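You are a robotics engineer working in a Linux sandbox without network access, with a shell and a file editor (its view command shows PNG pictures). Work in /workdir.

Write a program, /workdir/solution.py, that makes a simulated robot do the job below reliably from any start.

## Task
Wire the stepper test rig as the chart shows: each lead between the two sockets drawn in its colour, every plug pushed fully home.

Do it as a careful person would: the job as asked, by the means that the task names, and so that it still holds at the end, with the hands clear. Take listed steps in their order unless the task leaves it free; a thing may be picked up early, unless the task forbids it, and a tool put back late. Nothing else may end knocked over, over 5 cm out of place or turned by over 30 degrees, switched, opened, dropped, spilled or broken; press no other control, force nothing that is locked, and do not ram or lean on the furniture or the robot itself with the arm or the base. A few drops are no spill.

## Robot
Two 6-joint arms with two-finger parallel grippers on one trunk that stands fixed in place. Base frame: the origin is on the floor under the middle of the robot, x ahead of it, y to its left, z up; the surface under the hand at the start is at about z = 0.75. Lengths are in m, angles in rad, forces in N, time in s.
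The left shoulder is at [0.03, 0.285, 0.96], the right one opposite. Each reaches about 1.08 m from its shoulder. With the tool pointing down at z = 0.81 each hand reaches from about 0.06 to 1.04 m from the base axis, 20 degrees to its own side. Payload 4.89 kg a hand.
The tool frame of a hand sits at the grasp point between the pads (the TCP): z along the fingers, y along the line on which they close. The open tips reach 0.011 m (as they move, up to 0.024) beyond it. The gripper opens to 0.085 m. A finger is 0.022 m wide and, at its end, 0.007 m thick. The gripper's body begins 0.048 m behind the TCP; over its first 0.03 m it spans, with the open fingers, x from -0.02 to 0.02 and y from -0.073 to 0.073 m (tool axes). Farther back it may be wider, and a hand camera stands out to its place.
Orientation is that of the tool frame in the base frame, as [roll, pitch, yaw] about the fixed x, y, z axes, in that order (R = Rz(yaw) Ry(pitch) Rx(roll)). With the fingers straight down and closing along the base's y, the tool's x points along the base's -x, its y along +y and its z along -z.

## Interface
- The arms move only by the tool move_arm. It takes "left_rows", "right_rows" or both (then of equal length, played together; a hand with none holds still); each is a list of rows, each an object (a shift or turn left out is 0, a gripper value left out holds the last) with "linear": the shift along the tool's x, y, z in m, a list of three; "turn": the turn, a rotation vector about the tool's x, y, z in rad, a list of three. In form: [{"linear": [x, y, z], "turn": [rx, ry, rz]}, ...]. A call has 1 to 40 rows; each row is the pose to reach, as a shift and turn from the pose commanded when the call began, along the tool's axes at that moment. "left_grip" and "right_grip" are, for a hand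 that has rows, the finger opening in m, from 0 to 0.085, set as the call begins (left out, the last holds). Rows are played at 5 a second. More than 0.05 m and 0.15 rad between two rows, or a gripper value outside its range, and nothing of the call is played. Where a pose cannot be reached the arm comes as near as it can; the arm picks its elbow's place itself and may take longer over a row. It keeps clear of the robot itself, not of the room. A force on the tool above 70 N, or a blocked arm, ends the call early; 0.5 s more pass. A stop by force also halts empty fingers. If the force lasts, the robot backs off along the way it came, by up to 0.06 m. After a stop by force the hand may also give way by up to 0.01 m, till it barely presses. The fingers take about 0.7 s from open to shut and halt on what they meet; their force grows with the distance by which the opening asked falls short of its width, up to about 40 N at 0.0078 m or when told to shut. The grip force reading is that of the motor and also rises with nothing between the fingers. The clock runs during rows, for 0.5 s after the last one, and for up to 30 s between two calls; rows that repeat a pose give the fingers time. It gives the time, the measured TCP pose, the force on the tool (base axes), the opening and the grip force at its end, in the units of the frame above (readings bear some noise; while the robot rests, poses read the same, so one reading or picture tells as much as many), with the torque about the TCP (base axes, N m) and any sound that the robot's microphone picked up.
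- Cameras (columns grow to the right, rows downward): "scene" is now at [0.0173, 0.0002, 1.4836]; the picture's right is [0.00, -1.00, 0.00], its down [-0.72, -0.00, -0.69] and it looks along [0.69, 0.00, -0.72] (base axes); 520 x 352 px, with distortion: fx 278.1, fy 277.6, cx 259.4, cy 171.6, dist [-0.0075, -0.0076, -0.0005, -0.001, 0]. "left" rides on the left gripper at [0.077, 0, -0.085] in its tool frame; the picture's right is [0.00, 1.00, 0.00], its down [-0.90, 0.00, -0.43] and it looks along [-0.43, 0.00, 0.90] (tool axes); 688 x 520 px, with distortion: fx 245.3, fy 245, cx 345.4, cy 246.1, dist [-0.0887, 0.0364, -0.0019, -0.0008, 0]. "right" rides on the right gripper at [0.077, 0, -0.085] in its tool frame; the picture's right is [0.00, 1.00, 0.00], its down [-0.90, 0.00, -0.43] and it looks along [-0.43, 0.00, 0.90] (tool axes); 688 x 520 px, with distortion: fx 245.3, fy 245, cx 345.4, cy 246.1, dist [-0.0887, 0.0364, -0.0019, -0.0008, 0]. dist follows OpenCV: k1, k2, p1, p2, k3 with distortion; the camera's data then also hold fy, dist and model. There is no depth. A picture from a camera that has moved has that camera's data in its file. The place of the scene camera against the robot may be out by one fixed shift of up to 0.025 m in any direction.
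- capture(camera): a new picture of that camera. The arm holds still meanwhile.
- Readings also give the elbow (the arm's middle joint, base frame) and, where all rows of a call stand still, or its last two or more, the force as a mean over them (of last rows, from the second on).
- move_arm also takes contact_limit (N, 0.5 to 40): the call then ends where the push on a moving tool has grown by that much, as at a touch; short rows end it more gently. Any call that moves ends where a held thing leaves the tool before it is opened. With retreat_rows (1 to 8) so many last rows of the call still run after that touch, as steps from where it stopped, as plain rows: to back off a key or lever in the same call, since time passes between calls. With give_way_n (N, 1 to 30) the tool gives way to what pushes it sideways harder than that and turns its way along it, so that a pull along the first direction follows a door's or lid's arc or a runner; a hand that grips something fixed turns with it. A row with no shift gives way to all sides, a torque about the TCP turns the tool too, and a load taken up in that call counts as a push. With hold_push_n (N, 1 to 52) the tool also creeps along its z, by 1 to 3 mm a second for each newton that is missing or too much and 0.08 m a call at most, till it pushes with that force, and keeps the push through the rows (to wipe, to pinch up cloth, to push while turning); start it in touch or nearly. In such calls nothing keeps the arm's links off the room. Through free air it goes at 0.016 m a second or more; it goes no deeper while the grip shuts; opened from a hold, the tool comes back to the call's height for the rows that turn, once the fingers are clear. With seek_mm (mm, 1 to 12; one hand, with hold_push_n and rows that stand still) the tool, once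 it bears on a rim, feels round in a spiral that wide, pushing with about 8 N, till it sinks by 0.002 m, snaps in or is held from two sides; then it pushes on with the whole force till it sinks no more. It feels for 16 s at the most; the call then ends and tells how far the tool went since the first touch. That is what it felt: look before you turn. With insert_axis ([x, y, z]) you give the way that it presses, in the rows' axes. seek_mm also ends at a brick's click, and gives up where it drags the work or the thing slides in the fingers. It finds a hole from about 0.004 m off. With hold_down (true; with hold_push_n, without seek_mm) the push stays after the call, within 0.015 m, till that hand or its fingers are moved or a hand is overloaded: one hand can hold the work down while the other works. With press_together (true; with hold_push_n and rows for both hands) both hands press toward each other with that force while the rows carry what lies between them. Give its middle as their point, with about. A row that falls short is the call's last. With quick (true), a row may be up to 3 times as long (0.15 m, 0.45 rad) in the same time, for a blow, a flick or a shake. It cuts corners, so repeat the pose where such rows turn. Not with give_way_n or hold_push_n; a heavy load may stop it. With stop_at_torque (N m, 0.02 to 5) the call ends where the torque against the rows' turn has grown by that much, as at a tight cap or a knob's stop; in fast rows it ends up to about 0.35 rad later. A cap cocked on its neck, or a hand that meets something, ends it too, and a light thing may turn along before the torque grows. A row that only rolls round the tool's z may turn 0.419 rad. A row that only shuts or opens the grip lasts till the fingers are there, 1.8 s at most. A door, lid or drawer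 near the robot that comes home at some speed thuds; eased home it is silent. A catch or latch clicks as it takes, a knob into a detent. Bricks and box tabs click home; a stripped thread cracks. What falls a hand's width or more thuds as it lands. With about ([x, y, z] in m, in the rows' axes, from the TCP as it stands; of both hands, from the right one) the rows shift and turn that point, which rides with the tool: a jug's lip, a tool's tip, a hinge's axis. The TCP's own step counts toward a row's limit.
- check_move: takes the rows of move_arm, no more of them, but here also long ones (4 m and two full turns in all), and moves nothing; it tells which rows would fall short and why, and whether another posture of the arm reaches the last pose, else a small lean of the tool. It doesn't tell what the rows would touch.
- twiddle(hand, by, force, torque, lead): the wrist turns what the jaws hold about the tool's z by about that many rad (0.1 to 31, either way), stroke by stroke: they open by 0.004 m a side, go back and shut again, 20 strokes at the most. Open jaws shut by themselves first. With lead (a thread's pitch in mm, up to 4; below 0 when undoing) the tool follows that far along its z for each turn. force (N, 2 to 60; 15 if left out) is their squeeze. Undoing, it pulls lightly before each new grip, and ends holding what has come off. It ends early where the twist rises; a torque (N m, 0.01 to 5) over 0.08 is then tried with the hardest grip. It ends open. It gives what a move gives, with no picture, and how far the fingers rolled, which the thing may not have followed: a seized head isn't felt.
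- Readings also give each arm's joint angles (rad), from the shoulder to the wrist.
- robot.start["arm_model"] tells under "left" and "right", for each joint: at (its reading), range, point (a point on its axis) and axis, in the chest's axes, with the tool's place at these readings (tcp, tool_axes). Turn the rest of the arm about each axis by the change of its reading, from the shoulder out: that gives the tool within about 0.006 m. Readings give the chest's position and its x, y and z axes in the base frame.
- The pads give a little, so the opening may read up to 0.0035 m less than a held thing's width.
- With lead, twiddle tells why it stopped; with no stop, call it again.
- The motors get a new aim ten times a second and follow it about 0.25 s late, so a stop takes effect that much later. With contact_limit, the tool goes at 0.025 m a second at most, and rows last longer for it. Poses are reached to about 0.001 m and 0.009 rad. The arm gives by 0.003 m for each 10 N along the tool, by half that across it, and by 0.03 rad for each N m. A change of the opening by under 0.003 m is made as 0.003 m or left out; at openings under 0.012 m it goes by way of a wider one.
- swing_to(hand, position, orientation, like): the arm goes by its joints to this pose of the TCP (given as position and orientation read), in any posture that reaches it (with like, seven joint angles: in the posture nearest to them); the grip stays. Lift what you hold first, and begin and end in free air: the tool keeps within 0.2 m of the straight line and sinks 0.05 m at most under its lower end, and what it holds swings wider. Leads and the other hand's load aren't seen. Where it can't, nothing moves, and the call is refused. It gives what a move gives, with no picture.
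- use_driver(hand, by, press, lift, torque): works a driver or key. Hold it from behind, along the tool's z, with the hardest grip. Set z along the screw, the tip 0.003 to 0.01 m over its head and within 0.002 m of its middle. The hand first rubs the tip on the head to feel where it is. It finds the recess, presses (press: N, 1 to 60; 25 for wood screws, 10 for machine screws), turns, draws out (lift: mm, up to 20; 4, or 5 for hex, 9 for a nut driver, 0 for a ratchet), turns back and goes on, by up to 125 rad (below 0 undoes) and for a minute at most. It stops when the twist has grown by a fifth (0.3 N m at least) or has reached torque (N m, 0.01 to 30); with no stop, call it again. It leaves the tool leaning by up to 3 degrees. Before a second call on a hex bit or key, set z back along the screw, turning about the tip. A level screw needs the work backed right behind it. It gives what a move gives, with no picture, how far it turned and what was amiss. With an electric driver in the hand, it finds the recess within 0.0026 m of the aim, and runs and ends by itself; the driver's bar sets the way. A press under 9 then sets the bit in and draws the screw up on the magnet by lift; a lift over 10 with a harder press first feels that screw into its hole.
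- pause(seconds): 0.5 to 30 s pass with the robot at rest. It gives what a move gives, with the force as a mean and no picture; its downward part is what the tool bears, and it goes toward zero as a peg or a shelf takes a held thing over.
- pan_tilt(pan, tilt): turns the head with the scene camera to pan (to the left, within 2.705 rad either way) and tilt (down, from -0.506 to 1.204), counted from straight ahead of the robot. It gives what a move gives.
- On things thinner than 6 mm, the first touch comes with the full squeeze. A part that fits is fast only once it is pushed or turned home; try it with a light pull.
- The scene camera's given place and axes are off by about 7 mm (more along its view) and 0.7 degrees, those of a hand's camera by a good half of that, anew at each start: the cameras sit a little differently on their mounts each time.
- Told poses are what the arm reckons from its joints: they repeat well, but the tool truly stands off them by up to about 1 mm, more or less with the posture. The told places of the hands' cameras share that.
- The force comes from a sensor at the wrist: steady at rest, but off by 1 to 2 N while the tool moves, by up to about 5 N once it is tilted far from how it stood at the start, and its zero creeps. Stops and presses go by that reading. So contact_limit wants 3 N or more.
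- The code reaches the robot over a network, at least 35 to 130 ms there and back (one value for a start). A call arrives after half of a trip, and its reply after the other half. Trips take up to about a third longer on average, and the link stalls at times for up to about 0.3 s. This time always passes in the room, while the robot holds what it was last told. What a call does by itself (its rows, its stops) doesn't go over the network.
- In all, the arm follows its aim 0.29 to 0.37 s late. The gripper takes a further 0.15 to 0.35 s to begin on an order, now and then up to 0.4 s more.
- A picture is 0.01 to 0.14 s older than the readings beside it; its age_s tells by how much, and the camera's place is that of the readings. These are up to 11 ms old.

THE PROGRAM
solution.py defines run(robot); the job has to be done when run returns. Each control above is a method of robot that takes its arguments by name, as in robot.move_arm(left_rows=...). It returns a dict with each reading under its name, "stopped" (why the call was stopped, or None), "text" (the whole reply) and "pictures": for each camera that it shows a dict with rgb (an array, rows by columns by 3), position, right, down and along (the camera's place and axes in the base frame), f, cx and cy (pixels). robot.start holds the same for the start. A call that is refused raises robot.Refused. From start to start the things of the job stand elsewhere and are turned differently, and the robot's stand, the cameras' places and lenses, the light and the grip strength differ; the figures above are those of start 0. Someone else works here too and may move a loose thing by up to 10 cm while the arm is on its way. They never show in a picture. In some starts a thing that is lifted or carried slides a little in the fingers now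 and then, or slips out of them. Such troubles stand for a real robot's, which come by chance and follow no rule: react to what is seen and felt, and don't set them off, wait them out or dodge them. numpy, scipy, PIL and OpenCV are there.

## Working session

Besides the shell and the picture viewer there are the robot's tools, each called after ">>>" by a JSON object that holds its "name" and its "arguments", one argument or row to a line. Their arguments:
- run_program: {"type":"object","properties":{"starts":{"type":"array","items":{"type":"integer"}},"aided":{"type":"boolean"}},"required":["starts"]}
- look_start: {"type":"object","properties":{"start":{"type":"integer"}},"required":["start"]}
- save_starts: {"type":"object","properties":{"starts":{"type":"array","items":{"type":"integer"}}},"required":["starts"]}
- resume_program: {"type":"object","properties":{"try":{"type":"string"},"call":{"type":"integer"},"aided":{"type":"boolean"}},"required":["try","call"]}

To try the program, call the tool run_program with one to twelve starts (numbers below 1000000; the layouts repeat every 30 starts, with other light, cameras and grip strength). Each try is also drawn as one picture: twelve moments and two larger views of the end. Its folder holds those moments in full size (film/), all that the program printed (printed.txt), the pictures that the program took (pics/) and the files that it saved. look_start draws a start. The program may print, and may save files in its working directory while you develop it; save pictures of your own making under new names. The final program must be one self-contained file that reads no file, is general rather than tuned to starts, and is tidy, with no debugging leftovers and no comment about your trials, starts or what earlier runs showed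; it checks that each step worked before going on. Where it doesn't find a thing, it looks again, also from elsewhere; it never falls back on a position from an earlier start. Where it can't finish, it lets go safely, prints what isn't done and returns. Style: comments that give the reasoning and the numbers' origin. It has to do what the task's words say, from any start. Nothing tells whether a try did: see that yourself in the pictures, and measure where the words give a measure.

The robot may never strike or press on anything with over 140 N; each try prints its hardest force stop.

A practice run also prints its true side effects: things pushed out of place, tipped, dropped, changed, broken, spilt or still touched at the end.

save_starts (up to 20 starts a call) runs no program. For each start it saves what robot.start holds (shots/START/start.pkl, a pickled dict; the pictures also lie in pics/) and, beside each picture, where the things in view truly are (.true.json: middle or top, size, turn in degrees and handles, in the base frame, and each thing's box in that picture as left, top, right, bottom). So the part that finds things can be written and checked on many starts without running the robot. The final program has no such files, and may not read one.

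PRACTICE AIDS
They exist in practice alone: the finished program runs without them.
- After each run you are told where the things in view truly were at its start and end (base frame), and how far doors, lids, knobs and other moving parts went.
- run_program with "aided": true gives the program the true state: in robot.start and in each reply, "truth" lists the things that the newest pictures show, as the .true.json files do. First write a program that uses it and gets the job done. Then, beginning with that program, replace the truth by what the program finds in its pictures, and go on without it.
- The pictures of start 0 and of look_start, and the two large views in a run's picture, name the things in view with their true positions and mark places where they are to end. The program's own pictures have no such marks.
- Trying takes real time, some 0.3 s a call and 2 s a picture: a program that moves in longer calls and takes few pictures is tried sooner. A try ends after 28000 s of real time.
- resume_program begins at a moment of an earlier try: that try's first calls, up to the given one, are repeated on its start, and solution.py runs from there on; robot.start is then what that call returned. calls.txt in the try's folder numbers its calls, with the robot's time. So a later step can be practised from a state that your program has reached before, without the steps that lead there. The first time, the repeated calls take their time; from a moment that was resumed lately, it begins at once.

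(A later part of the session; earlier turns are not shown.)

>>> {"name": "resume_program", "arguments": {
  "try": "019_start112",
  "call": 359,
  "aided": true
}}

```text
start 112: the program ran to its end; ended at 652 s after 17 calls; force stops 0; side effects: rig lead black a is still touched; picture: runs/023_start112/film.png
truly, at the start (base frame, m): test lead middle [0.377, -0.102, 0.759]; banana plug middle [0.5, -0.081, 0.762], turned -90.0 degrees; banana plug middle [0.5, -0.123, 0.762], turned -90.0 degrees; test lead middle [0.378, -0.27, 0.759]; banana plug middle [0.5, -0.249, 0.762], turned -90.0 degrees; banana plug middle [0.5, -0.291, 0.762], turned -90.0 degrees; test lead middle [0.378, -0.438, 0.759]; banana plug middle [0.5, -0.417, 0.762], turned -90.0 degrees; banana plug middle [0.5, -0.459, 0.762], turned -90.0 degrees; test lead middle [0.377, -0.522, 0.759]; banana plug middle [0.5, -0.501, 0.762], turned -90.0 degrees; banana plug middle [0.5, -0.543, 0.762], turned -90.0 degrees; test lead middle [0.377, -0.018, 0.759]; banana plug middle [0.499, 0.003, 0.762], turned -90.0 degrees; banana plug middle [0.5, -0.039, 0.762], turned -90.0 degrees; test lead middle [0.378, -0.186, 0.759]
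truly, at the end (base frame, m): test lead middle [0.436, 0.0, 0.785]; banana plug middle [0.593, -0.01, 0.8], turned 89.0 degrees; banana plug middle [0.349, -0.126, 0.762], turned 75.0 degrees; test lead middle [0.475, -0.085, 0.779]; banana plug middle [0.594, -0.049, 0.8], turned -90.0 degrees; banana plug middle [0.594, -0.126, 0.8], turned -90.0 degrees; test lead middle [0.247, -0.014, 0.75]; banana plug middle [0.368, -0.016, 0.762], turned -101.0 degrees; banana plug middle [0.365, -0.044, 0.762], turned -92.0 degrees; stepper test rig middle [0.664, -0.289, 0.832], turned -90.0 degrees; wiring chart middle [0.843, -0.178, 0.933], turned -92.0 degrees; lead board middle [0.408, -0.27, 0.753], turned -90.0 degrees
    4 {'contact_l': 9} u285.9 d35.9 z822.3 F [ 0.9  0.8 -0.4] w11.9 g30 stop 
    3  u287.2 d75.8 z822.0 F [ 0.7  0.5 -0.9] w11.9 g31 
   pic 0
 PIN 0 x 0 0 0.5315640133917199 -0.011342599679997657 0.8008 root -0.5 tip -12.1 len -11.5
    4  u286.4 d38.1 z821.8 F [-0.2  0.3 -0.8] w11.9 g31 
    2 {'hold_push': 11, 'seek_mm': 5} u286.3 d33.6 z822.9 F [-1.   0.   0.1] w11.9 g30 stop 
    10 {'about': [-0.03346672130679785, 0.0006136606262150612, 0.030480190052047926], 'hold_push': 12} u286.4 d28.1 z820.5 F [-8.5 -3.1 -4.4] w11.9 g31 
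    1  u286.3 d28.1 z820.5 F [-0.6  0.3 -8.5] w11.9 g31 
    1 {'right_gri': 0.019} u286.3 d28.1 z820.6 F [ 0.2  0.4 -0.5] w18.8 g0 
    1  u286.0 d28.0 z823.5 F [ 0.   0.4 -1.5] w18.8 g0 
    1 {'right_gri': 0.0} u286.0 d28.0 z823.5 F [ 0.5  0.5 -1.3] w11.9 g31 
    1  u286.0 d28.0 z823.5 F [ 0.3  0.6 -1.1] w11.9 g31 
 x x True 0.011996330229326991
    4 {'contact_l': 19} u286.5 d25.5 z823.8 F [-0.7 -0.3 -0.8] w11.9 g30 stop 
    1 {'right_gri': 0.019} u286.4 d25.6 z823.8 F [ 0.4  1.1 -1.1] w18.8 g0 
    1  u286.2 d25.6 z820.7 F [ 0.8  0.6 -0.4] w18.8 g0 
    1 {'right_gri': 0.0} u286.1 d25.7 z820.6 F [ 1.1  0.5 -0.7] w12.5 g31 
    1  u286.2 d25.7 z820.6 F [ 0.7  0.4 -0.7] w12.5 g30 
    3 {'contact_l': 21} u286.3 d20.8 z820.8 F [-0.8  0.5 -0.9] w11.9 g31 stop heard: snap
```

```bash
cd /workdir; cat dev/build.sh; wc -l src/*.py; cat src/p0_head.py src/p1_view.py
```

```text
#!/bin/bash
cd /workdir
cat src/p[0-9]*.py > final.py
if [ "$1" = final ]; then cp final.py solution.py; else cat final.py dev/debug.py $1 > solution.py; fi
python3 -m py_compile solution.py && wc -l final.py
   89 src/p0_head.py
   95 src/p1_view.py
  199 src/p2_rig.py
  279 src/p3_plugs.py
   77 src/p4_hand.py
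  400 src/p5_job.py
  225 src/p6_plan.py
 1364 total
"""Wire the stepper test rig as its chart shows.

One hand does the whole job. It reads the chart, then measures the row of sockets from several
directions, which also calibrates its camera. A plugged lead hangs over the front of the mat,
so leads that it would cover are first drawn back, and a lead that lies far from its sockets
is walked there along the back of the mat, one plug at a time. Each plug is pushed in until
it snaps, and at the end every socket is inspected.
"""
import re
from collections import Counter, namedtuple
from itertools import product, repeat

import cv2
import numpy as np
from scipy.ndimage import map_coordinates
from scipy.optimize import least_squares, linear_sum_assignment, minimize
from scipy.spatial.transform import Rotation

# Sizes of the equipment in m, measured in calibrated hand-camera pictures and by touch.
TABLE_Z = 0.750
MAT_Z = TABLE_Z + 0.006
MAT_SIZE = np.array([0.25, 0.56])
SOCKET_Z = TABLE_Z + 0.050
SOCKET_RADIUS = 0.0072
BOX_TOP_Z = TABLE_Z + 0.125
RIG_HALF_LENGTH = 0.33
SOCKET_NAMES = ("SUPPLY -", "SUPPLY +", "AMMETER IN", "AMMETER OUT", "DRIVER V+", "DRIVER GND",
                "DRIVER A", "DRIVER B", "DRIVER C", "DRIVER D",
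                "MOTOR 1", "MOTOR 2", "MOTOR 3", "MOTOR 4")
# How far each of these lies to the left of the row's middle.
SOCKET_LEFT = np.array([286, 248, 170.5, 132.5, 65, 29, -7, -43, -79, -115,
                        -175, -211, -247, -283]) / 1000
# A plug is a square body with a pin in front and a conical sleeve behind. Its place is the
# middle of the body.
BODY_HALF, BODY_HALF_WIDTH, PIN, SLEEVE = 0.0145, 0.006, 0.018, 0.012
TIP = BODY_HALF + PIN

# The hand camera's place in the tool frame, and how far it looks in toward the fingers.
CAMERA, CAMERA_TILT = np.array([0.077, 0.0, -0.085]), np.radians(25.5)
# The farthest that the fingers reach, on the side that faces the camera.
FINGERTIP = np.array([0.011, 0.0, 0.026])
# The hand leans back by TILT, so that its body stays clear of the rig's boxes when a plug goes
# home; LEAST_TILT still leaves 5 mm. Other leans, in order of choice, serve at the arm's limits.
TILT, LEAST_TILT = np.radians([15, 5])
TILTS = np.radians([15, 20, 25, 10, 5, 0, -5, -10, -15, -20])
# The fingertips clear the mat by about 1.5 mm with the TCP this far above a plug's axis.
# Holding the plug 7 mm behind its middle leaves 5 mm between the fingers and the panel.
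GRASP_ABOVE, GRASP_BEHIND = 0.0212, 0.007
# The wrist lies this far behind the TCP. Near the table it can be this near to the shoulder's
# upright axis and this far from it, and turn the hand this far aside (found with check_move).
WRIST, WRIST_RANGE, MOST_YAW = 0.242, (0.282, 0.915), np.radians(110)
# Moves are planned with this to spare, as a plug's place in the overview is less exact.
SLACK = 0.003
# 7 mm of play on each side of a plug, and as much to a plug in the next socket.
OPENING, NARROW_OPENING = 0.026, 0.019
# How far from a plug's axis a finger may come down, in order of choice. It is 22 mm wide, and
# flares to 11 mm thick at the height of a neighbouring plug's top.
FINGER_GAPS, FINGER_WIDTH, FINGER_THICKNESS = (0.013, 0.0095, 0.008), 0.022, 0.011
# Corners of the fingers, knuckles, gripper body and camera, in the tool frame.
HAND_OUTLINE = np.array([(x, side * y, z) for side in (-1, 1) for xs, y, z in (
    ((-0.012, 0.012), 0.022, 0.024), ((-0.015, 0.015), 0.040, -0.015), ((-0.020, 0.020), 0.073, -0.048),
    ((-0.020, 0.020), 0.073, -0.078), ((-0.040, 0.040), 0.040, -0.080), ((0.050, 0.105), 0.030, -0.060))
    for x in xs])
# The arm gives by 1 mm for each 2.7 N of push on a plug.
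STIFFNESS = 2700.0
# A plugged lead hangs out to 0.22 m from the panel, so waiting plugs are laid down behind that.
BACK_ROW = 0.255
# A plug laid more than this behind its partner is turned askew by the bend of the cord.
BACK_STEP = 0.09
# The cord is 0.36 m long. With its bends, plugs SPAN apart do not yet drag one another, and
# at STRIDE they hardly turn one another. A plug swung round at ARC lifts the cord off the mat.
SPAN, STRIDE, ARC = 0.325, 0.22, 0.20

# The chart's inks as red, green and blue fractions of the paper round them.
CHART_INKS = {"black": (0.33, 0.32, 0.31), "red": (0.83, 0.36, 0.33), "orange": (0.94, 0.69, 0.39),
              "yellow": (0.96, 0.88, 0.38), "green": (0.35, 0.73, 0.46), "blue": (0.35, 0.52, 0.81),
              "white": (0.99, 0.99, 0.99)}
# Mean and spread of log(red / green) and log(blue / green), less the mat's own values in the
# same picture, which cancels the light's colour. Black and white are told apart by brightness.
# Blur mixes a thin cord with the ground, so the warm colours have a second, paler entry.
HUES = {"red": ((1.40, -0.04, 0.28, 0.14), (0.90, -0.02, 0.16, 0.10)),
        "orange": ((0.92, -1.10, 0.13, 0.35), (0.72, -0.45, 0.12, 0.16)),
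        "yellow": ((0.50, -1.00, 0.10, 0.35), (0.41, -0.55, 0.08, 0.16)),
        "green": ((-0.66, -0.48, 0.20, 0.12),), "blue": ((-0.28, 0.65, 0.18, 0.16),),
        "grey": ((0.41, 0.03, 0.13, 0.10),), "mat": ((0.0, 0.0, 0.13, 0.10),)}
# The hues that a lead's blurred rim passes through on the way to the mat's.
RIMS = {"red": ("black", "white"), "orange": ("yellow", "black", "white"), "yellow": ("black", "white")}


# ---------------------------------------------------------------- geometry and pictures

UP = np.array([0.0, 0.0, 1.0])


def heading(yaw):
    return np.array([np.cos(yaw), np.sin(yaw), 0.0])


def leftward(yaw):
    return heading(yaw + np.pi / 2)


def wrapped(angle):
    return (angle + np.pi) % (2 * np.pi) - np.pi


def tool_axes(yaw, tilt):
    """Fingers down, their tips swung by tilt toward the heading yaw; the camera trails behind."""
    return Rotation.from_euler("yz", [-tilt, yaw]).as_matrix() @ np.diag([-1.0, 1.0, -1.0])


def camera_pose(target, yaw, tilt, distance, rise):
    """A hand pose that shows target from this distance, by the angle rise above the camera's
    axis and so clear of the fingers."""
    axes, sight = tool_axes(yaw, tilt), CAMERA_TILT - rise
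    return target - axes @ (CAMERA + distance * np.array([-np.sin(sight), 0, np.cos(sight)])), axes


def disc(radius):
    size = 2 * int(radius) + 1
    return cv2.getStructuringElement(cv2.MORPH_ELLIPSE, (size, size))


class View:
    """A picture and the camera that took it. mount is the correction to the camera's told
    pose: a shift and a rotation vector in the camera's own axes."""

    def __init__(self, picture, mount=(0, 0, 0, 0, 0, 0)):
        self.rgb = np.asarray(picture["rgb"], np.float32)
        self.dist = np.array(picture.get("dist", np.zeros(5)), float)
        self.matrix = np.array([[picture["f"], 0, picture["cx"]],
                                [0, picture.get("fy", picture["f"]), picture["cy"]], [0, 0, 1.0]])
        self.told = (np.array(picture["position"], float),
                     np.column_stack([picture["right"], picture["down"], picture["along"]]))
        self.set_mount(mount)

    def set_mount(self, mount):
        position, axes = self.told
        self.position = position + axes @ np.asarray(mount[:3], float)
        self.axes = axes @ Rotation.from_rotvec(mount[3:6]).as_matrix()

    def project(self, points):
        """Pixels of base-frame points, in an array of any shape. Far outside the field of view
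        the lens model folds back, so such points are sent off the picture."""
        local = (np.asarray(points, float) - self.position) @ self.axes
        depth = np.maximum(local[..., 2], 1e-6)
        x, y = local[..., 0] / depth, local[..., 1] / depth
        r2 = np.minimum(x * x + y * y, 9.0)
        k1, k2, p1, p2, k3 = self.dist
        gain = 1 + r2 * (k1 + r2 * (k2 + r2 * k3))
        bent = np.stack([x * gain + 2 * p1 * x * y + p2 * (r2 + 2 * x * x),
                         y * gain + 2 * p2 * x * y + p1 * (r2 + 2 * y * y)], -1)
        pixels = bent * np.diag(self.matrix)[:2] + self.matrix[:2, 2]
        return np.where((r2 < 4.5)[..., None], pixels, -1000.0)

    def fingertip_row(self):
        """In a hand camera's picture, the gripper shows only below this row."""
        (position, axes), (x, _, z) = self.told, FINGERTIP - CAMERA
        across, along = np.sin(CAMERA_TILT), np.cos(CAMERA_TILT)
        return int(self.project(position + axes @ [0, -along * x - across * z, along * z - across * x])[1]) - 3

    def rays(self, pixels):
        flat = cv2.undistortPointsIter(np.asarray(pixels, float).reshape(-1, 1, 2), self.matrix,
                                       self.dist, None, None, (3, 30, 1e-6)).reshape(-1, 2)
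        return np.column_stack([flat, np.ones(len(flat))]) @ self.axes.T

    def on_plane(self, pixels, point, normal=UP):
        rays = self.rays(pixels)
        return self.position + rays * ((point - self.position) @ normal / (rays @ normal))[:, None]

    def sample(self, image, points, outside=0.0):
        """Values of an image of this view's size at a 2-D array of base-frame points."""
        pixels = self.project(points).astype(np.float32)
        return cv2.remap(image, pixels[..., 0], pixels[..., 1], cv2.INTER_LINEAR,
                         borderMode=cv2.BORDER_CONSTANT, borderValue=(outside,) * 4)


def grid(centre, row_axis, column_axis, half_rows, half_columns, step):
    """A 2-D array of points on a plane, with centre in its middle."""
    rows, columns = (np.arange(-round(half / step), round(half / step) + 1) * step
                     for half in (half_rows, half_columns))
    return centre + rows[:, None, None] * row_axis + columns[None, :, None] * column_axis
```

```bash
cd /workdir; cat src/p2_rig.py src/p3_plugs.py
```

```text
# ---------------------------------------------------------------- sockets and chart

def find_row(view, ink, radius, span):
    """Pixels of 14 round marks spaced like the sockets, and their mean contrast.

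    ink is an image that is high on the marks, radius their size and span the least and
    greatest length of the row, in pixels. Any two strong blobs are tried as marks near the
    two ends, under a range of foreshortenings. The hand camera hangs upside down, so the
    rig's left end is on the picture's right.
    """
    ink = cv2.undistort(ink, view.matrix, view.dist)
    blob = cv2.GaussianBlur(ink, (0, 0), 0.45 * radius) - cv2.GaussianBlur(ink, (0, 0), 1.2 * radius)
    # The weaker of the two curvatures tells a dot from a line or an edge.
    soft = cv2.GaussianBlur(ink, (0, 0), 0.7 * radius)
    xx, yy, xy = (cv2.Sobel(soft, cv2.CV_32F, *order) for order in ((2, 0), (0, 2), (1, 1)))
    roundness = (-(xx + yy) / 2 - np.hypot((xx - yy) / 2, xy)) * radius ** 2 / 4
    response = np.sqrt(np.clip(np.minimum(roundness, 2 * blob), 0, None))
    v, u = np.nonzero((response == cv2.dilate(response, disc(radius))) & (response > 0))
    peaks = np.column_stack([u, v])[np.argsort(-response[v, u])[:200]].astype(float)
    first, last = (peaks[i.ravel()] for i in np.indices((len(peaks),) * 2))
    run = first - last
    level = (run[:, 0] > 0.6 * span[0]) & (run[:, 0] < span[1]) & (abs(run[:, 1]) < 0.3 * run[:, 0])
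    first, run = first[level], run[level]
    best, marks = 0.0, None
    for (i, j), keystone in product(((0, 13), (1, 12), (2, 11), (3, 10)), np.arange(-0.3, 0.31, 0.02)):
        share = SOCKET_LEFT / np.ptp(SOCKET_LEFT)
        share = share / (1 + keystone * share)
        tried = first[:, None] - run[:, None] * ((share - share[i]) / (share[j] - share[i]))[:, None]
        score = map_coordinates(response, [tried[..., 1], tried[..., 0]], order=1).mean(1)
        length = tried[:, 0, 0] - tried[:, -1, 0]
        score[(length < span[0]) | (length > span[1])] = 0
        if len(score) and score.max() > best:
            best, marks = score.max(), tried[score.argmax()]
    if marks is None:
        return None, 0.0
    rays = np.column_stack([marks, np.ones(len(marks))]) @ np.linalg.inv(view.matrix).T
    return view.project(view.position + rays @ view.axes.T), best


class Rig:
    """The row of sockets: its middle, and the heading along which plugs go in."""

    def __init__(self, middle, yaw):
        self.middle, self.yaw = np.array(middle, float), yaw
        self.inward, self.left = heading(yaw), leftward(yaw)
        self.sockets = self.middle + SOCKET_LEFT[:, None] * self.left

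    def before(self, points):
        """How far points lie in front of the panel."""
        return (self.middle - points) @ self.inward

    def aside(self, points):
        """How far points lie to the left of the row's middle."""
        return (points - self.middle) @ self.left

    def at(self, aside, before, height):
        return np.r_[(self.middle + aside * self.left - before * self.inward)[:2], height]


def socket_ink(view):
    """Black and red socket rings are both darker in green and blue than any of the panels."""
    return -np.log(view.rgb[..., 1] + view.rgb[..., 2] + 30)


def measure_socket(view, ink, rig, index, reach):
    """Pixel of a socket's centre within reach of where it is expected, or None."""
    step, half = 0.0005, 0.0095
    radius = np.linalg.norm(grid(np.zeros(3), UP, rig.left, half, half, step), axis=2)
    ring = np.clip((SOCKET_RADIUS - radius) / 0.0015 + 0.5, 0, 1).astype(np.float32)
    # The metal bush in the middle glints, and the labels begin just outside: leave both out.
    used = ((radius > 0.004) & (radius <= half)).astype(np.float32)
    points = grid(rig.sockets[index], UP, rig.left, half + reach, half + reach, step)
    patch = view.sample(ink, points, np.nan)
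    if np.isnan(patch).any():
        return None
    match = np.nan_to_num(cv2.matchTemplate(patch - patch.mean(), ring, cv2.TM_CCOEFF_NORMED, mask=used))
    peak = np.array(np.unravel_index(match.argmax(), match.shape))
    if match.max() < 0.72 or peak.min() == 0 or peak.max() == len(match) - 1:
        return None
    near = match[peak[0] - 1:peak[0] + 2, peak[1] - 1:peak[1] + 2]
    fraction = [(a - c) / (2 * (a - 2 * b + c)) for a, b, c in (near[:, 1], near[1])]
    up, left = (peak + fraction - len(match) // 2) * step
    return view.project(rig.sockets[index] + up * UP + left * rig.left)


def spot_rig(view):
    """The rig's rough pose from one view of its front, or None."""
    marks, _ = find_row(view, socket_ink(view), 6.0, (350, 760))
    if marks is None:
        return None
    points = view.on_plane(marks, SOCKET_Z * UP)
    along, middle = np.polyfit(SOCKET_LEFT, points, 1)
    if abs(np.linalg.norm(along) - 1) > 0.1:
        return None
    return Rig(middle, np.arctan2(-along[0], along[1]))


def calibrate(views, rig):
    """Fit the rig's pose and the hand camera's mount to the sockets as seen from several
    directions. Returns both, or None if too few sockets agree."""
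    inks = [socket_ink(view) for view in views]
    state = np.r_[np.zeros(6), rig.middle, rig.yaw]

    def misfit(state):
        sockets, errors = Rig(state[6:9], state[9]).sockets, []
        for view, found in zip(views, seen):
            view.set_mount(state[:6])
            errors += [view.project(sockets[index]) - pixel for index, pixel in found]
        # Weak priors: the mount is out by about 4 mm and 0.007 rad, the row's height is known.
        priors = np.r_[state[:3] / 0.004, state[3:6] / 0.007, (state[8] - SOCKET_Z) / 0.002]
        return np.r_[np.ravel(errors), priors]

    for reach in (0.012, 0.006, 0.003):
        rig, seen = Rig(state[6:9], state[9]), []
        for view, ink in zip(views, inks):
            view.set_mount(state[:6])
            # Sockets seen at a grazing angle or behind the fingers would only mislead.
            rays = rig.sockets - view.position
            plain = (rays @ rig.inward > 0.4 * np.linalg.norm(rays, axis=1)) \
                & (view.project(rig.sockets)[:, 1] < view.fingertip_row() + 10)
            found = [(i, measure_socket(view, ink, rig, i, reach)) for i in np.nonzero(plain)[0]]
            seen.append([(i, pixel) for i, pixel in found if pixel is not None])
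        if sum(len(found) >= 4 for found in seen) < 3:
            return None
        state = least_squares(misfit, state, loss="soft_l1", f_scale=0.7, x_scale=0.01).x
    errors = np.linalg.norm(misfit(state)[:-7].reshape(-1, 2), axis=1)
    if np.median(errors) > 1.0 or len({i for found in seen for i, _ in found}) < 12:
        return None
    return Rig(state[6:9], state[9]), state[:6]


def read_chart(view):
    """{colour: (left socket, right socket)} from the chart's row of coloured dots, or None.

    The chart draws the sockets in the order and spacing that they have on the rig.
    """
    soft = cv2.GaussianBlur(view.rgb, (0, 0), 0.7)
    paper = cv2.blur(cv2.morphologyEx(soft, cv2.MORPH_CLOSE, disc(12)), (15, 15))
    tint = soft / np.maximum(paper, 1)
    marks, _ = find_row(view, 1 - tint.min(2), 3.5, (170, 420))
    if marks is None:
        return None
    dots = np.array([cv2.getRectSubPix(tint, (3, 3), tuple(mark)).mean((0, 1)) for mark in marks])
    names = 2 * list(CHART_INKS)
    cost = np.linalg.norm(dots[:, None] - np.array([CHART_INKS[name] for name in names]), axis=2)
    sockets, chosen = linear_sum_assignment(cost ** 2)
    # Every dot must look most like the colour that it was given, and fairly like it.
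    if (cost[sockets, chosen] > np.minimum(cost.min(1) + 1e-6, 0.35)).any():
        return None
    return {name: tuple(int(i) for i in sockets if names[chosen[i]] == name) for name in CHART_INKS}


class Panel:
    """The look of the rig's front in one view, by which the rig is found again once it has been
    shifted. This still works when plugs fill the sockets."""

    def __init__(self, view, rig):
        self.pattern = self.face(self.prepared(view), view, rig)

    @staticmethod
    def prepared(view):
        image = np.log(cv2.GaussianBlur(view.rgb, (0, 0), 1.0) + 20)
        # The nearly closed fingers cover the middle sixth of the picture's width.
        middle, sixth = int(view.matrix[0, 2]), image.shape[1] // 6
        image[view.fingertip_row():, middle - sixth // 2:middle + sixth // 2] = np.nan
        return image

    @staticmethod
    def face(image, view, rig, sparse=1):
        # Only the band above the sockets is used, which plugs and cords do not hide.
        points = grid(rig.middle + 0.04 * UP, UP, rig.left, 0.036, RIG_HALF_LENGTH + 0.02, 0.002)
        return view.sample(image, points[::sparse, ::sparse], np.nan)

    def locate(self, view, rig):
        """The rig's likeliest pose in this view, given where it was last, and whether that is sure."""
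        image = self.prepared(view)

        def moved(change):
            return Rig(rig.at(change[0], change[1], rig.middle[2]), rig.yaw + change[2] / RIG_HALF_LENGTH)

        def unlikeness(change, sparse=1):
            difference = self.face(image, view, moved(change), sparse) - self.pattern[::sparse, ::sparse]
            difference = difference[np.isfinite(difference)]
            if difference.size < 0.4 * self.pattern.size / sparse ** 2:
                return 1.0
            return np.mean(np.minimum(abs(difference - np.median(difference)), 0.5))

        def refined(change):
            return minimize(unlikeness, change, method="Nelder-Mead", options={
                "initial_simplex": change + 0.004 * np.eye(4, 3) - 0.001, "xatol": 0.0001, "fatol": 0.001})

        # Noise, shade and the plugs' reflections make up to 0.05; a wrong pose makes 0.12 or more.
        result = refined(np.zeros(3))
        if result.fun > 0.08:
            steps = np.arange(-0.12, 0.121, 0.015)
            result = refined(np.array(min(product(steps, repeat=3), key=lambda change: unlikeness(change, 4))))
        return moved(result.x), result.fun <= 0.08


# ---------------------------------------------------------------- mat and plugs

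Plug = namedtuple("Plug", "middle yaw score")
# From near by a plug scores over 0.8, while a bight of raised cord stays under this.
SURE = 0.6


def mat_pixels(rgb):
    """The mat's teal: much less red than green, and nearly as much blue."""
    red, green, blue = (cv2.GaussianBlur(rgb, (0, 0), 1.0) + 4).transpose(2, 0, 1)
    return (green > 1.22 * red) & (blue > 1.08 * red) & (blue < 1.03 * green) & (blue > 0.78 * green)


class Mat:
    """The mat that the leads lie on. Its yaw is the heading across it, away from the robot."""

    def __init__(self, middle, yaw):
        self.middle, self.yaw = np.r_[middle, MAT_Z], yaw
        self.axes = np.array([heading(yaw), leftward(yaw)])

    def offset(self, points):
        """How far points lie ahead of the mat's middle and to the left of it."""
        return (points - self.middle) @ self.axes.T

    def bears(self, point):
        return np.all(abs(self.offset(point)) < MAT_SIZE / 2 + 0.003)

    def resting(self, point):
        """The middle of a plug that lies at this place, on the mat or on the table beside it."""
        return np.r_[point[:2], (MAT_Z if self.bears(point) else TABLE_Z) + BODY_HALF_WIDTH]


def find_mat(view, tolerance):
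    """The mat from a picture that shows all of it, or None."""
    mask = cv2.morphologyEx(mat_pixels(view.rgb).astype(np.uint8), cv2.MORPH_OPEN, disc(1))
    outlines, _ = cv2.findContours(cv2.morphologyEx(mask, cv2.MORPH_CLOSE, disc(4)),
                                   cv2.RETR_EXTERNAL, cv2.CHAIN_APPROX_NONE)
    for outline in sorted(outlines, key=cv2.contourArea, reverse=True)[:4]:
        middle, size, turn = cv2.minAreaRect(view.on_plane(outline, MAT_Z * UP)[:, :2].astype(np.float32))
        if np.all(abs(np.sort(size) - MAT_SIZE) < tolerance):
            turn += 90 * (size[0] > size[1])
            return Mat(middle, np.radians((turn + 90) % 180 - 90))
    return None


def log_colour(rgb):
    logs = np.log(rgb + 8)
    return np.stack([logs[..., 0] - logs[..., 1], logs[..., 2] - logs[..., 1], logs.mean(-1)], -1)


def ramp(values, zero, one):
    return np.clip((values - zero) / (one - zero), 0, 1)


def plug_parts(middle, yaw):
    """Corner points of a level plug's convex parts: body, sleeve, and the cord's stiff start."""
    axes = np.array([heading(yaw), leftward(yaw), UP])
    # The body's edges are rounded off by about 1 mm.
    wide, narrow = BODY_HALF_WIDTH, BODY_HALF_WIDTH - 0.001
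    square = np.array([(a * s, b * t) for a, b in ((wide, narrow), (narrow, wide))
                       for s in (-1, 1) for t in (-1, 1)])
    circle = np.array([(np.cos(a), np.sin(a)) for a in np.arange(8) * np.pi / 4])
    rear, tail = -BODY_HALF, -BODY_HALF - SLEEVE
    parts = (((BODY_HALF, square), (rear, square)),
             ((rear, 0.0043 * circle), (tail, 0.0025 * circle)),
             ((tail, 0.002 * circle), (tail - 0.006, 0.002 * circle)))
    return [middle + np.vstack([np.column_stack([np.full(8, x), ring]) for x, ring in part]) @ axes
            for part in parts]


class Plan:
    """A picture redrawn on a level plane and sorted into the colours of the leads.

    Rows run away from the rig and columns to its right. The gripper is left out.
    """

    def __init__(self, view, rig, mat, middle, half_depth, half_width, step):
        self.view, self.mat, self.middle, self.step = view, mat, mat.resting(middle), step
        self.axes = np.array([-rig.left, -rig.inward])
        self.points = grid(self.middle, self.axes[1], self.axes[0], half_depth, half_width, step)
        soft = cv2.GaussianBlur(view.rgb, (0, 0), 0.7)
        teal = mat_pixels(view.rgb)
        reference = log_colour(np.median(soft[teal] if teal.sum() > 500 else soft.reshape(-1, 3), 0))
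        soft[view.fingertip_row():] = np.nan
        rgb = view.sample(soft, self.points, np.nan)
        self.seen = ~np.isnan(rgb[..., 0]) & (rig.before(self.points) > 0.012)
        red, blue, level = (log_colour(np.nan_to_num(rgb)) - reference).astype(np.float32).transpose(2, 0, 1)
        fit = {name: np.max([np.exp(-2 * np.hypot((red - a) / da, (blue - b) / db)) for a, b, da, db in hues], 0)
               for name, hues in HUES.items()}
        total = sum(fit.values()) + 1e-5
        self.share = {name: value / total * self.seen for name, value in fit.items()}
        self.split_grey(self.share.pop("grey"), self.share.pop("mat"), red, level)
        for name, rims in RIMS.items():
            beside = cv2.dilate((self.share[name] > 0.6).astype(np.uint8), disc(0.003 / step)) > 0
            for rim in rims:
                self.share[rim][beside] = 0

    def split_grey(self, grey, teal, red, level):
        """Sort grey into black, white and table; level is the log of the brightness."""
        def local(weights, size):
            blurred = [cv2.GaussianBlur(image, (0, 0), size / self.step) for image in (weights * level, weights)]
            return blurred[0] / (blurred[1] + 1e-3)

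        # On the mat, anything grey is a lead. Glare makes black as bright as the mat and shade
        # makes white as dark, so the two are told apart by the mean over a plug's width.
        ground = local(teal, 0.012)
        bright = ramp(local(grey, 0.0025) - ground, 0.12, 0.25)
        # A blurred black edge is dark and slightly grey, unlike a shadow, which stays teal.
        edge = teal * ramp(level - ground, -0.05, -0.3) * ramp(red, 0.04, 0.14)
        # On the grey table, a lead has to stand out as something narrower than 24 mm.
        eye = self.view.position
        below = eye + (self.points - eye) * (MAT_Z - eye[2]) / (self.middle[2] - eye[2])
        outside = (abs(self.mat.offset(below)) - MAT_SIZE / 2).max(-1)
        table, wide = self.seen & (outside > 0.004), disc(0.012 / self.step)
        rise = level - np.maximum(cv2.morphologyEx(np.where(table, level, np.float32(9)), cv2.MORPH_OPEN, wide),
                                  local(grey * table, 0.015))
        fall = cv2.morphologyEx(np.where(table, level, np.float32(-9)), cv2.MORPH_CLOSE, wide) - level
        on_mat = outside < -0.004
        self.share["white"] = grey * np.where(on_mat, bright, ramp(rise, 0.05, 0.15))
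        self.share["black"] = np.where(on_mat, grey * (1 - bright) + edge,
                                       grey * np.where(table, ramp(fall, 0.25, 0.5), ramp(level - ground, 0, -0.2)))

    def pixels(self, points):
        """Where points at any height show in the plan."""
        eye = self.view.position
        flat = eye + (points - eye) * ((self.middle[2] - eye[2]) / (points[..., 2] - eye[2]))[..., None]
        return (flat - self.middle) @ self.axes.T / self.step + (np.array(self.seen.shape[::-1]) - 1) / 2

    def silhouette(self, parts):
        mask = np.zeros(self.seen.shape, np.uint8)
        for part in parts:
            cv2.fillConvexPoly(mask, cv2.convexHull(np.round(self.pixels(part) * 16).astype(np.int32)), 1, shift=4)
        return mask > 0

    def agreement(self, share, middle, yaw):
        """How well a plug at this pose explains a colour: 1 if its outline is filled and the
        3 mm round it are empty. Summed over strips across the plug, so that it varies smoothly."""
        axes = np.array([heading(yaw), leftward(yaw)])[:, :2] @ self.axes[:, :2].T
        hulls = [cv2.convexHull((self.pixels(part) @ axes.T).astype(np.float32))[:, 0]
                 for part in plug_parts(middle, yaw)]
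        start, end = hulls[2][:, 0].min(), hulls[0][:, 0].max()
        rim = 0.003 / self.step
        along = np.r_[np.linspace(start, end, 48)[1:] - (end - start) / 94, end + rim * np.array([1, 3, 5]) / 6]
        low, high = np.full(50, np.inf), np.full(50, -np.inf)
        for hull in hulls:
            a, b = hull, np.roll(hull, -1, 0)
            t = (along[:, None] - a[:, 0]) / (b[:, 0] - a[:, 0] + 1e-9)
            across = np.where((t >= 0) & (t <= 1), a[:, 1] + t * (b[:, 1] - a[:, 1]), np.nan)
            low, high = np.fmin(low, np.fmin.reduce(across, 1)), np.fmax(high, np.fmax.reduce(across, 1))
        low[47:], high[47:] = low[44], high[44]
        inside = low[:, None] + (high - low)[:, None] * (np.arange(10) + 0.5) / 10
        beside = np.hstack([low[:, None] - rim * np.array([1, 3, 5]) / 6, high[:, None] + rim * np.array([1, 3, 5]) / 6])
        across = np.hstack([inside, beside])
        pixels = np.stack([np.broadcast_to(along[:, None], across.shape), across], -1) @ axes
        values = map_coordinates(share, [pixels[..., 1], pixels[..., 0]], order=1)
        area = np.hstack([np.repeat((high - low)[:, None] / 10, 10, 1), np.full((50, 6), rim / 3)])
        own = np.zeros(area.shape, bool)
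        own[:47, :10] = True
        return ((values * area)[own].sum() - (values * area)[~own].sum()) / area[own].sum()

    def values(self, image, points):
        pixels = self.pixels(points)
        return map_coordinates(image.astype(np.float32), [pixels[..., 1], pixels[..., 0]], order=1)

    def fit(self, share, middle, yaw):
        """The plug pose near this one that best explains a colour."""
        def pose(change):
            return middle + np.r_[change[:2] / 1000, 0], yaw + change[2] / 20

        result = minimize(lambda change: -self.agreement(share, *pose(change)), np.zeros(3),
                          method="Nelder-Mead", options={"initial_simplex": 2 * np.eye(4, 3) - 0.5,
                                                         "xatol": 0.1, "fatol": 0.002, "maxfev": 120})
        middle, yaw = pose(result.x)
        # Farther out than the pin reaches, only the cord can cross a short arc behind the plug.
        arc = middle - (TIP + 0.008) * np.array([heading(yaw + turn) for turn in np.linspace(-0.4, 0.4, 21)])
        return Plug(middle, wrapped(yaw), -result.fun - 0.15 * (1 - self.values(share, arc).max()))

    def plugs(self, name, count):
        """Up to count loose plugs of this colour that are wholly in view, the plainest first."""
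        share, found = self.share[name].copy(), []
        offsets = grid(np.zeros(3), self.axes[1], self.axes[0], 0.018, 0.018, self.step)
        turns = np.arange(12) * np.pi / 12
        bodies = [(abs(offsets @ heading(turn)) < BODY_HALF) & (abs(offsets @ leftward(turn)) < BODY_HALF_WIDTH)
                  for turn in turns]
        for _ in range(count + 2):
            filled = np.array([cv2.filter2D(share, -1, (body / body.sum()).astype(np.float32),
                                            borderType=cv2.BORDER_CONSTANT) for body in bodies])
            turn, row, column = np.unravel_index(filled.argmax(), filled.shape)
            if filled.max() < 0.5:
                break
            start = self.points[row, column]
            start = self.view.on_plane(self.view.project(start), self.mat.resting(start))[0]
            # The sleeve and the cord tell which end is the back.
            plug = max((self.fit(share, start, turns[turn] + half) for half in (0, np.pi)),
                       key=lambda plug: plug.score)
            around = grid(plug.middle, heading(plug.yaw), leftward(plug.yaw), 0.028, 0.008, 0.004)
            if plug.score > 0.45 and self.values(self.seen, around).min() > 0.5:
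                found.append(plug)
            covered = self.silhouette(plug_parts(plug.middle, plug.yaw)[:2]).astype(np.uint8)
            share[cv2.dilate(covered, disc(0.0015 / self.step)) > 0] = 0
        # Off the mat there are other dark and light things, such as the robot's own base.
        return sorted(found, key=lambda plug: (not self.mat.bears(plug.middle), -plug.score))[:count]

    def clearance(self, name):
        """For each place, the distance to the nearest other lead than this one."""
        own = cv2.dilate((self.share[name] > 0.5).astype(np.uint8), disc(0.004 / self.step))
        foreign = (sum(share for other, share in self.share.items() if other != name) > 0.6) & (own == 0)
        # A cord fills nearly half of a 9 mm square, a speck of noise much less.
        foreign = cv2.blur(foreign.astype(np.float32), (round(0.009 / self.step),) * 2) > 0.2
        return cv2.distanceTransform((~foreign).astype(np.uint8), cv2.DIST_L2, 5) * self.step

    def stray_end(self, name, other):
        """Where to seek a plug of this lead that was not recognised, apart from its other end:
        at the thickest part of the lead, or else where its cord runs off the mat."""
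        share = self.share[name] * (abs(self.mat.offset(self.points)) < MAT_SIZE / 2 + 0.08).all(-1)
        if other is not None:
            share[np.linalg.norm((self.points - other)[..., :2], axis=2) < 0.04] = 0
        # So blurred, a cord reaches 0.5 and a plug's body 0.95.
        thickness = cv2.GaussianBlur(share, (0, 0), 0.003 / self.step)
        if thickness.max() < 0.7:
            ahead, aside = self.mat.offset(self.points).transpose(2, 0, 1)
            outside = np.maximum(-ahead - MAT_SIZE[0] / 2, abs(aside) - MAT_SIZE[1] / 2)
            thickness = np.where(thickness > 0.3, outside, -1.0)
        return self.points[np.unravel_index(thickness.argmax(), thickness.shape)]

    def cord_holds(self, name, near):
        """The (middle, yaw) of straight stretches of this cord, the best first: those near to
        this place and with room for the fingers on both sides."""
        offsets = grid(np.zeros(3), self.axes[1], self.axes[0], 0.025, 0.025, self.step)
        taken, holds = ((sum(self.share.values()) > 0.6) | ~self.seen).astype(np.float32), []
        distance = np.linalg.norm((self.points - near)[..., :2], axis=2)

        def mean(image, zone):
            return cv2.filter2D(image, -1, (zone / zone.sum()).astype(np.float32))

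        for yaw in np.arange(16) * np.pi / 16:
            along, across = abs(offsets @ heading(yaw)), abs(offsets @ leftward(yaw))
            along = along < FINGER_WIDTH / 2 + 0.002
            straight = mean(self.share[name], along & (across < 0.0012)) > 0.65
            beside = mean(taken, along & (across > 0.005) & (across < NARROW_OPENING / 2 + 0.008))
            # Another cord under one finger covers a sixth of that ground, and costs 0.1 m.
            holds += zip((distance + 0.6 * beside)[straight], self.points[straight], repeat(yaw))
        return [hold[1:] for hold in sorted(holds, key=lambda hold: hold[0])]

    def finger_gaps(self, plug):
        """How far from this plug's axis the left and the right finger are to come down so that
        they meet no other lead, or as little of one as may be; and whether both are clear."""
        own = cv2.dilate(self.silhouette(plug_parts(plug.middle, plug.yaw)).astype(np.uint8), disc(0.003 / self.step))
        clutter = (sum(self.share.values()) > 0.6) & (own == 0)
        ahead, left = heading(plug.yaw), leftward(plug.yaw)

        def is_clear(side, gap):
            half = (gap + FINGER_THICKNESS + 0.001 - BODY_HALF_WIDTH) / 2
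            ground = grid(plug.middle + side * (BODY_HALF_WIDTH + half) * left, ahead, left,
                          FINGER_WIDTH / 2 + 0.002, half, 0.001)
            return self.values(clutter, ground).mean() < 0.02

        gaps = [next((gap for gap in FINGER_GAPS if is_clear(side, gap)), None) for side in (1, -1)]
        return [gap or FINGER_GAPS[-1] for gap in gaps], None not in gaps


def pin_error(view, middle, yaw):
    """How far a held plug's pin seems to begin and to end ahead of where it should, as seen
    from behind and above against a blank ground."""
    ahead = heading(yaw)
    points = grid(middle + 0.028 * ahead, ahead, leftward(yaw), 0.018, 0.0045, 0.00025)
    patch = np.log(view.sample(cv2.GaussianBlur(view.rgb, (0, 0), 0.6), points) + 15)
    # The pin fills the middle 3 mm. The outer 1 mm on each side is on the body, but beside the pin.
    pin, sides = patch[:, 12:-12], (patch[:, :5].mean(1), patch[:, -5:].mean(1))
    # A reflection spoils only one side, so the weaker sign of the two counts.
    root = np.minimum(*(np.linalg.norm(side[8:] - side[:-8], axis=1) for side in sides))[:-40].argmax() + 4
    contrast = np.minimum(*(np.sqrt(np.mean((pin - side[:, None]) ** 2, (1, 2))) for side in sides))[root:]
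    # Noise and shade make a contrast of up to 0.1; a pin that is fainter than that seems short.
    tip = root + np.cumsum(contrast - max(0.35 * contrast[:60].max(), 0.1)).argmax()
    # The body's upper edge hides the pin's true root.
    due = middle + np.array([BODY_HALF * ahead + 0.005 * UP, TIP * ahead + 0.0005 * UP])
    return (points[[root, tip], 0] - view.on_plane(view.project(due), middle)) @ ahead
```

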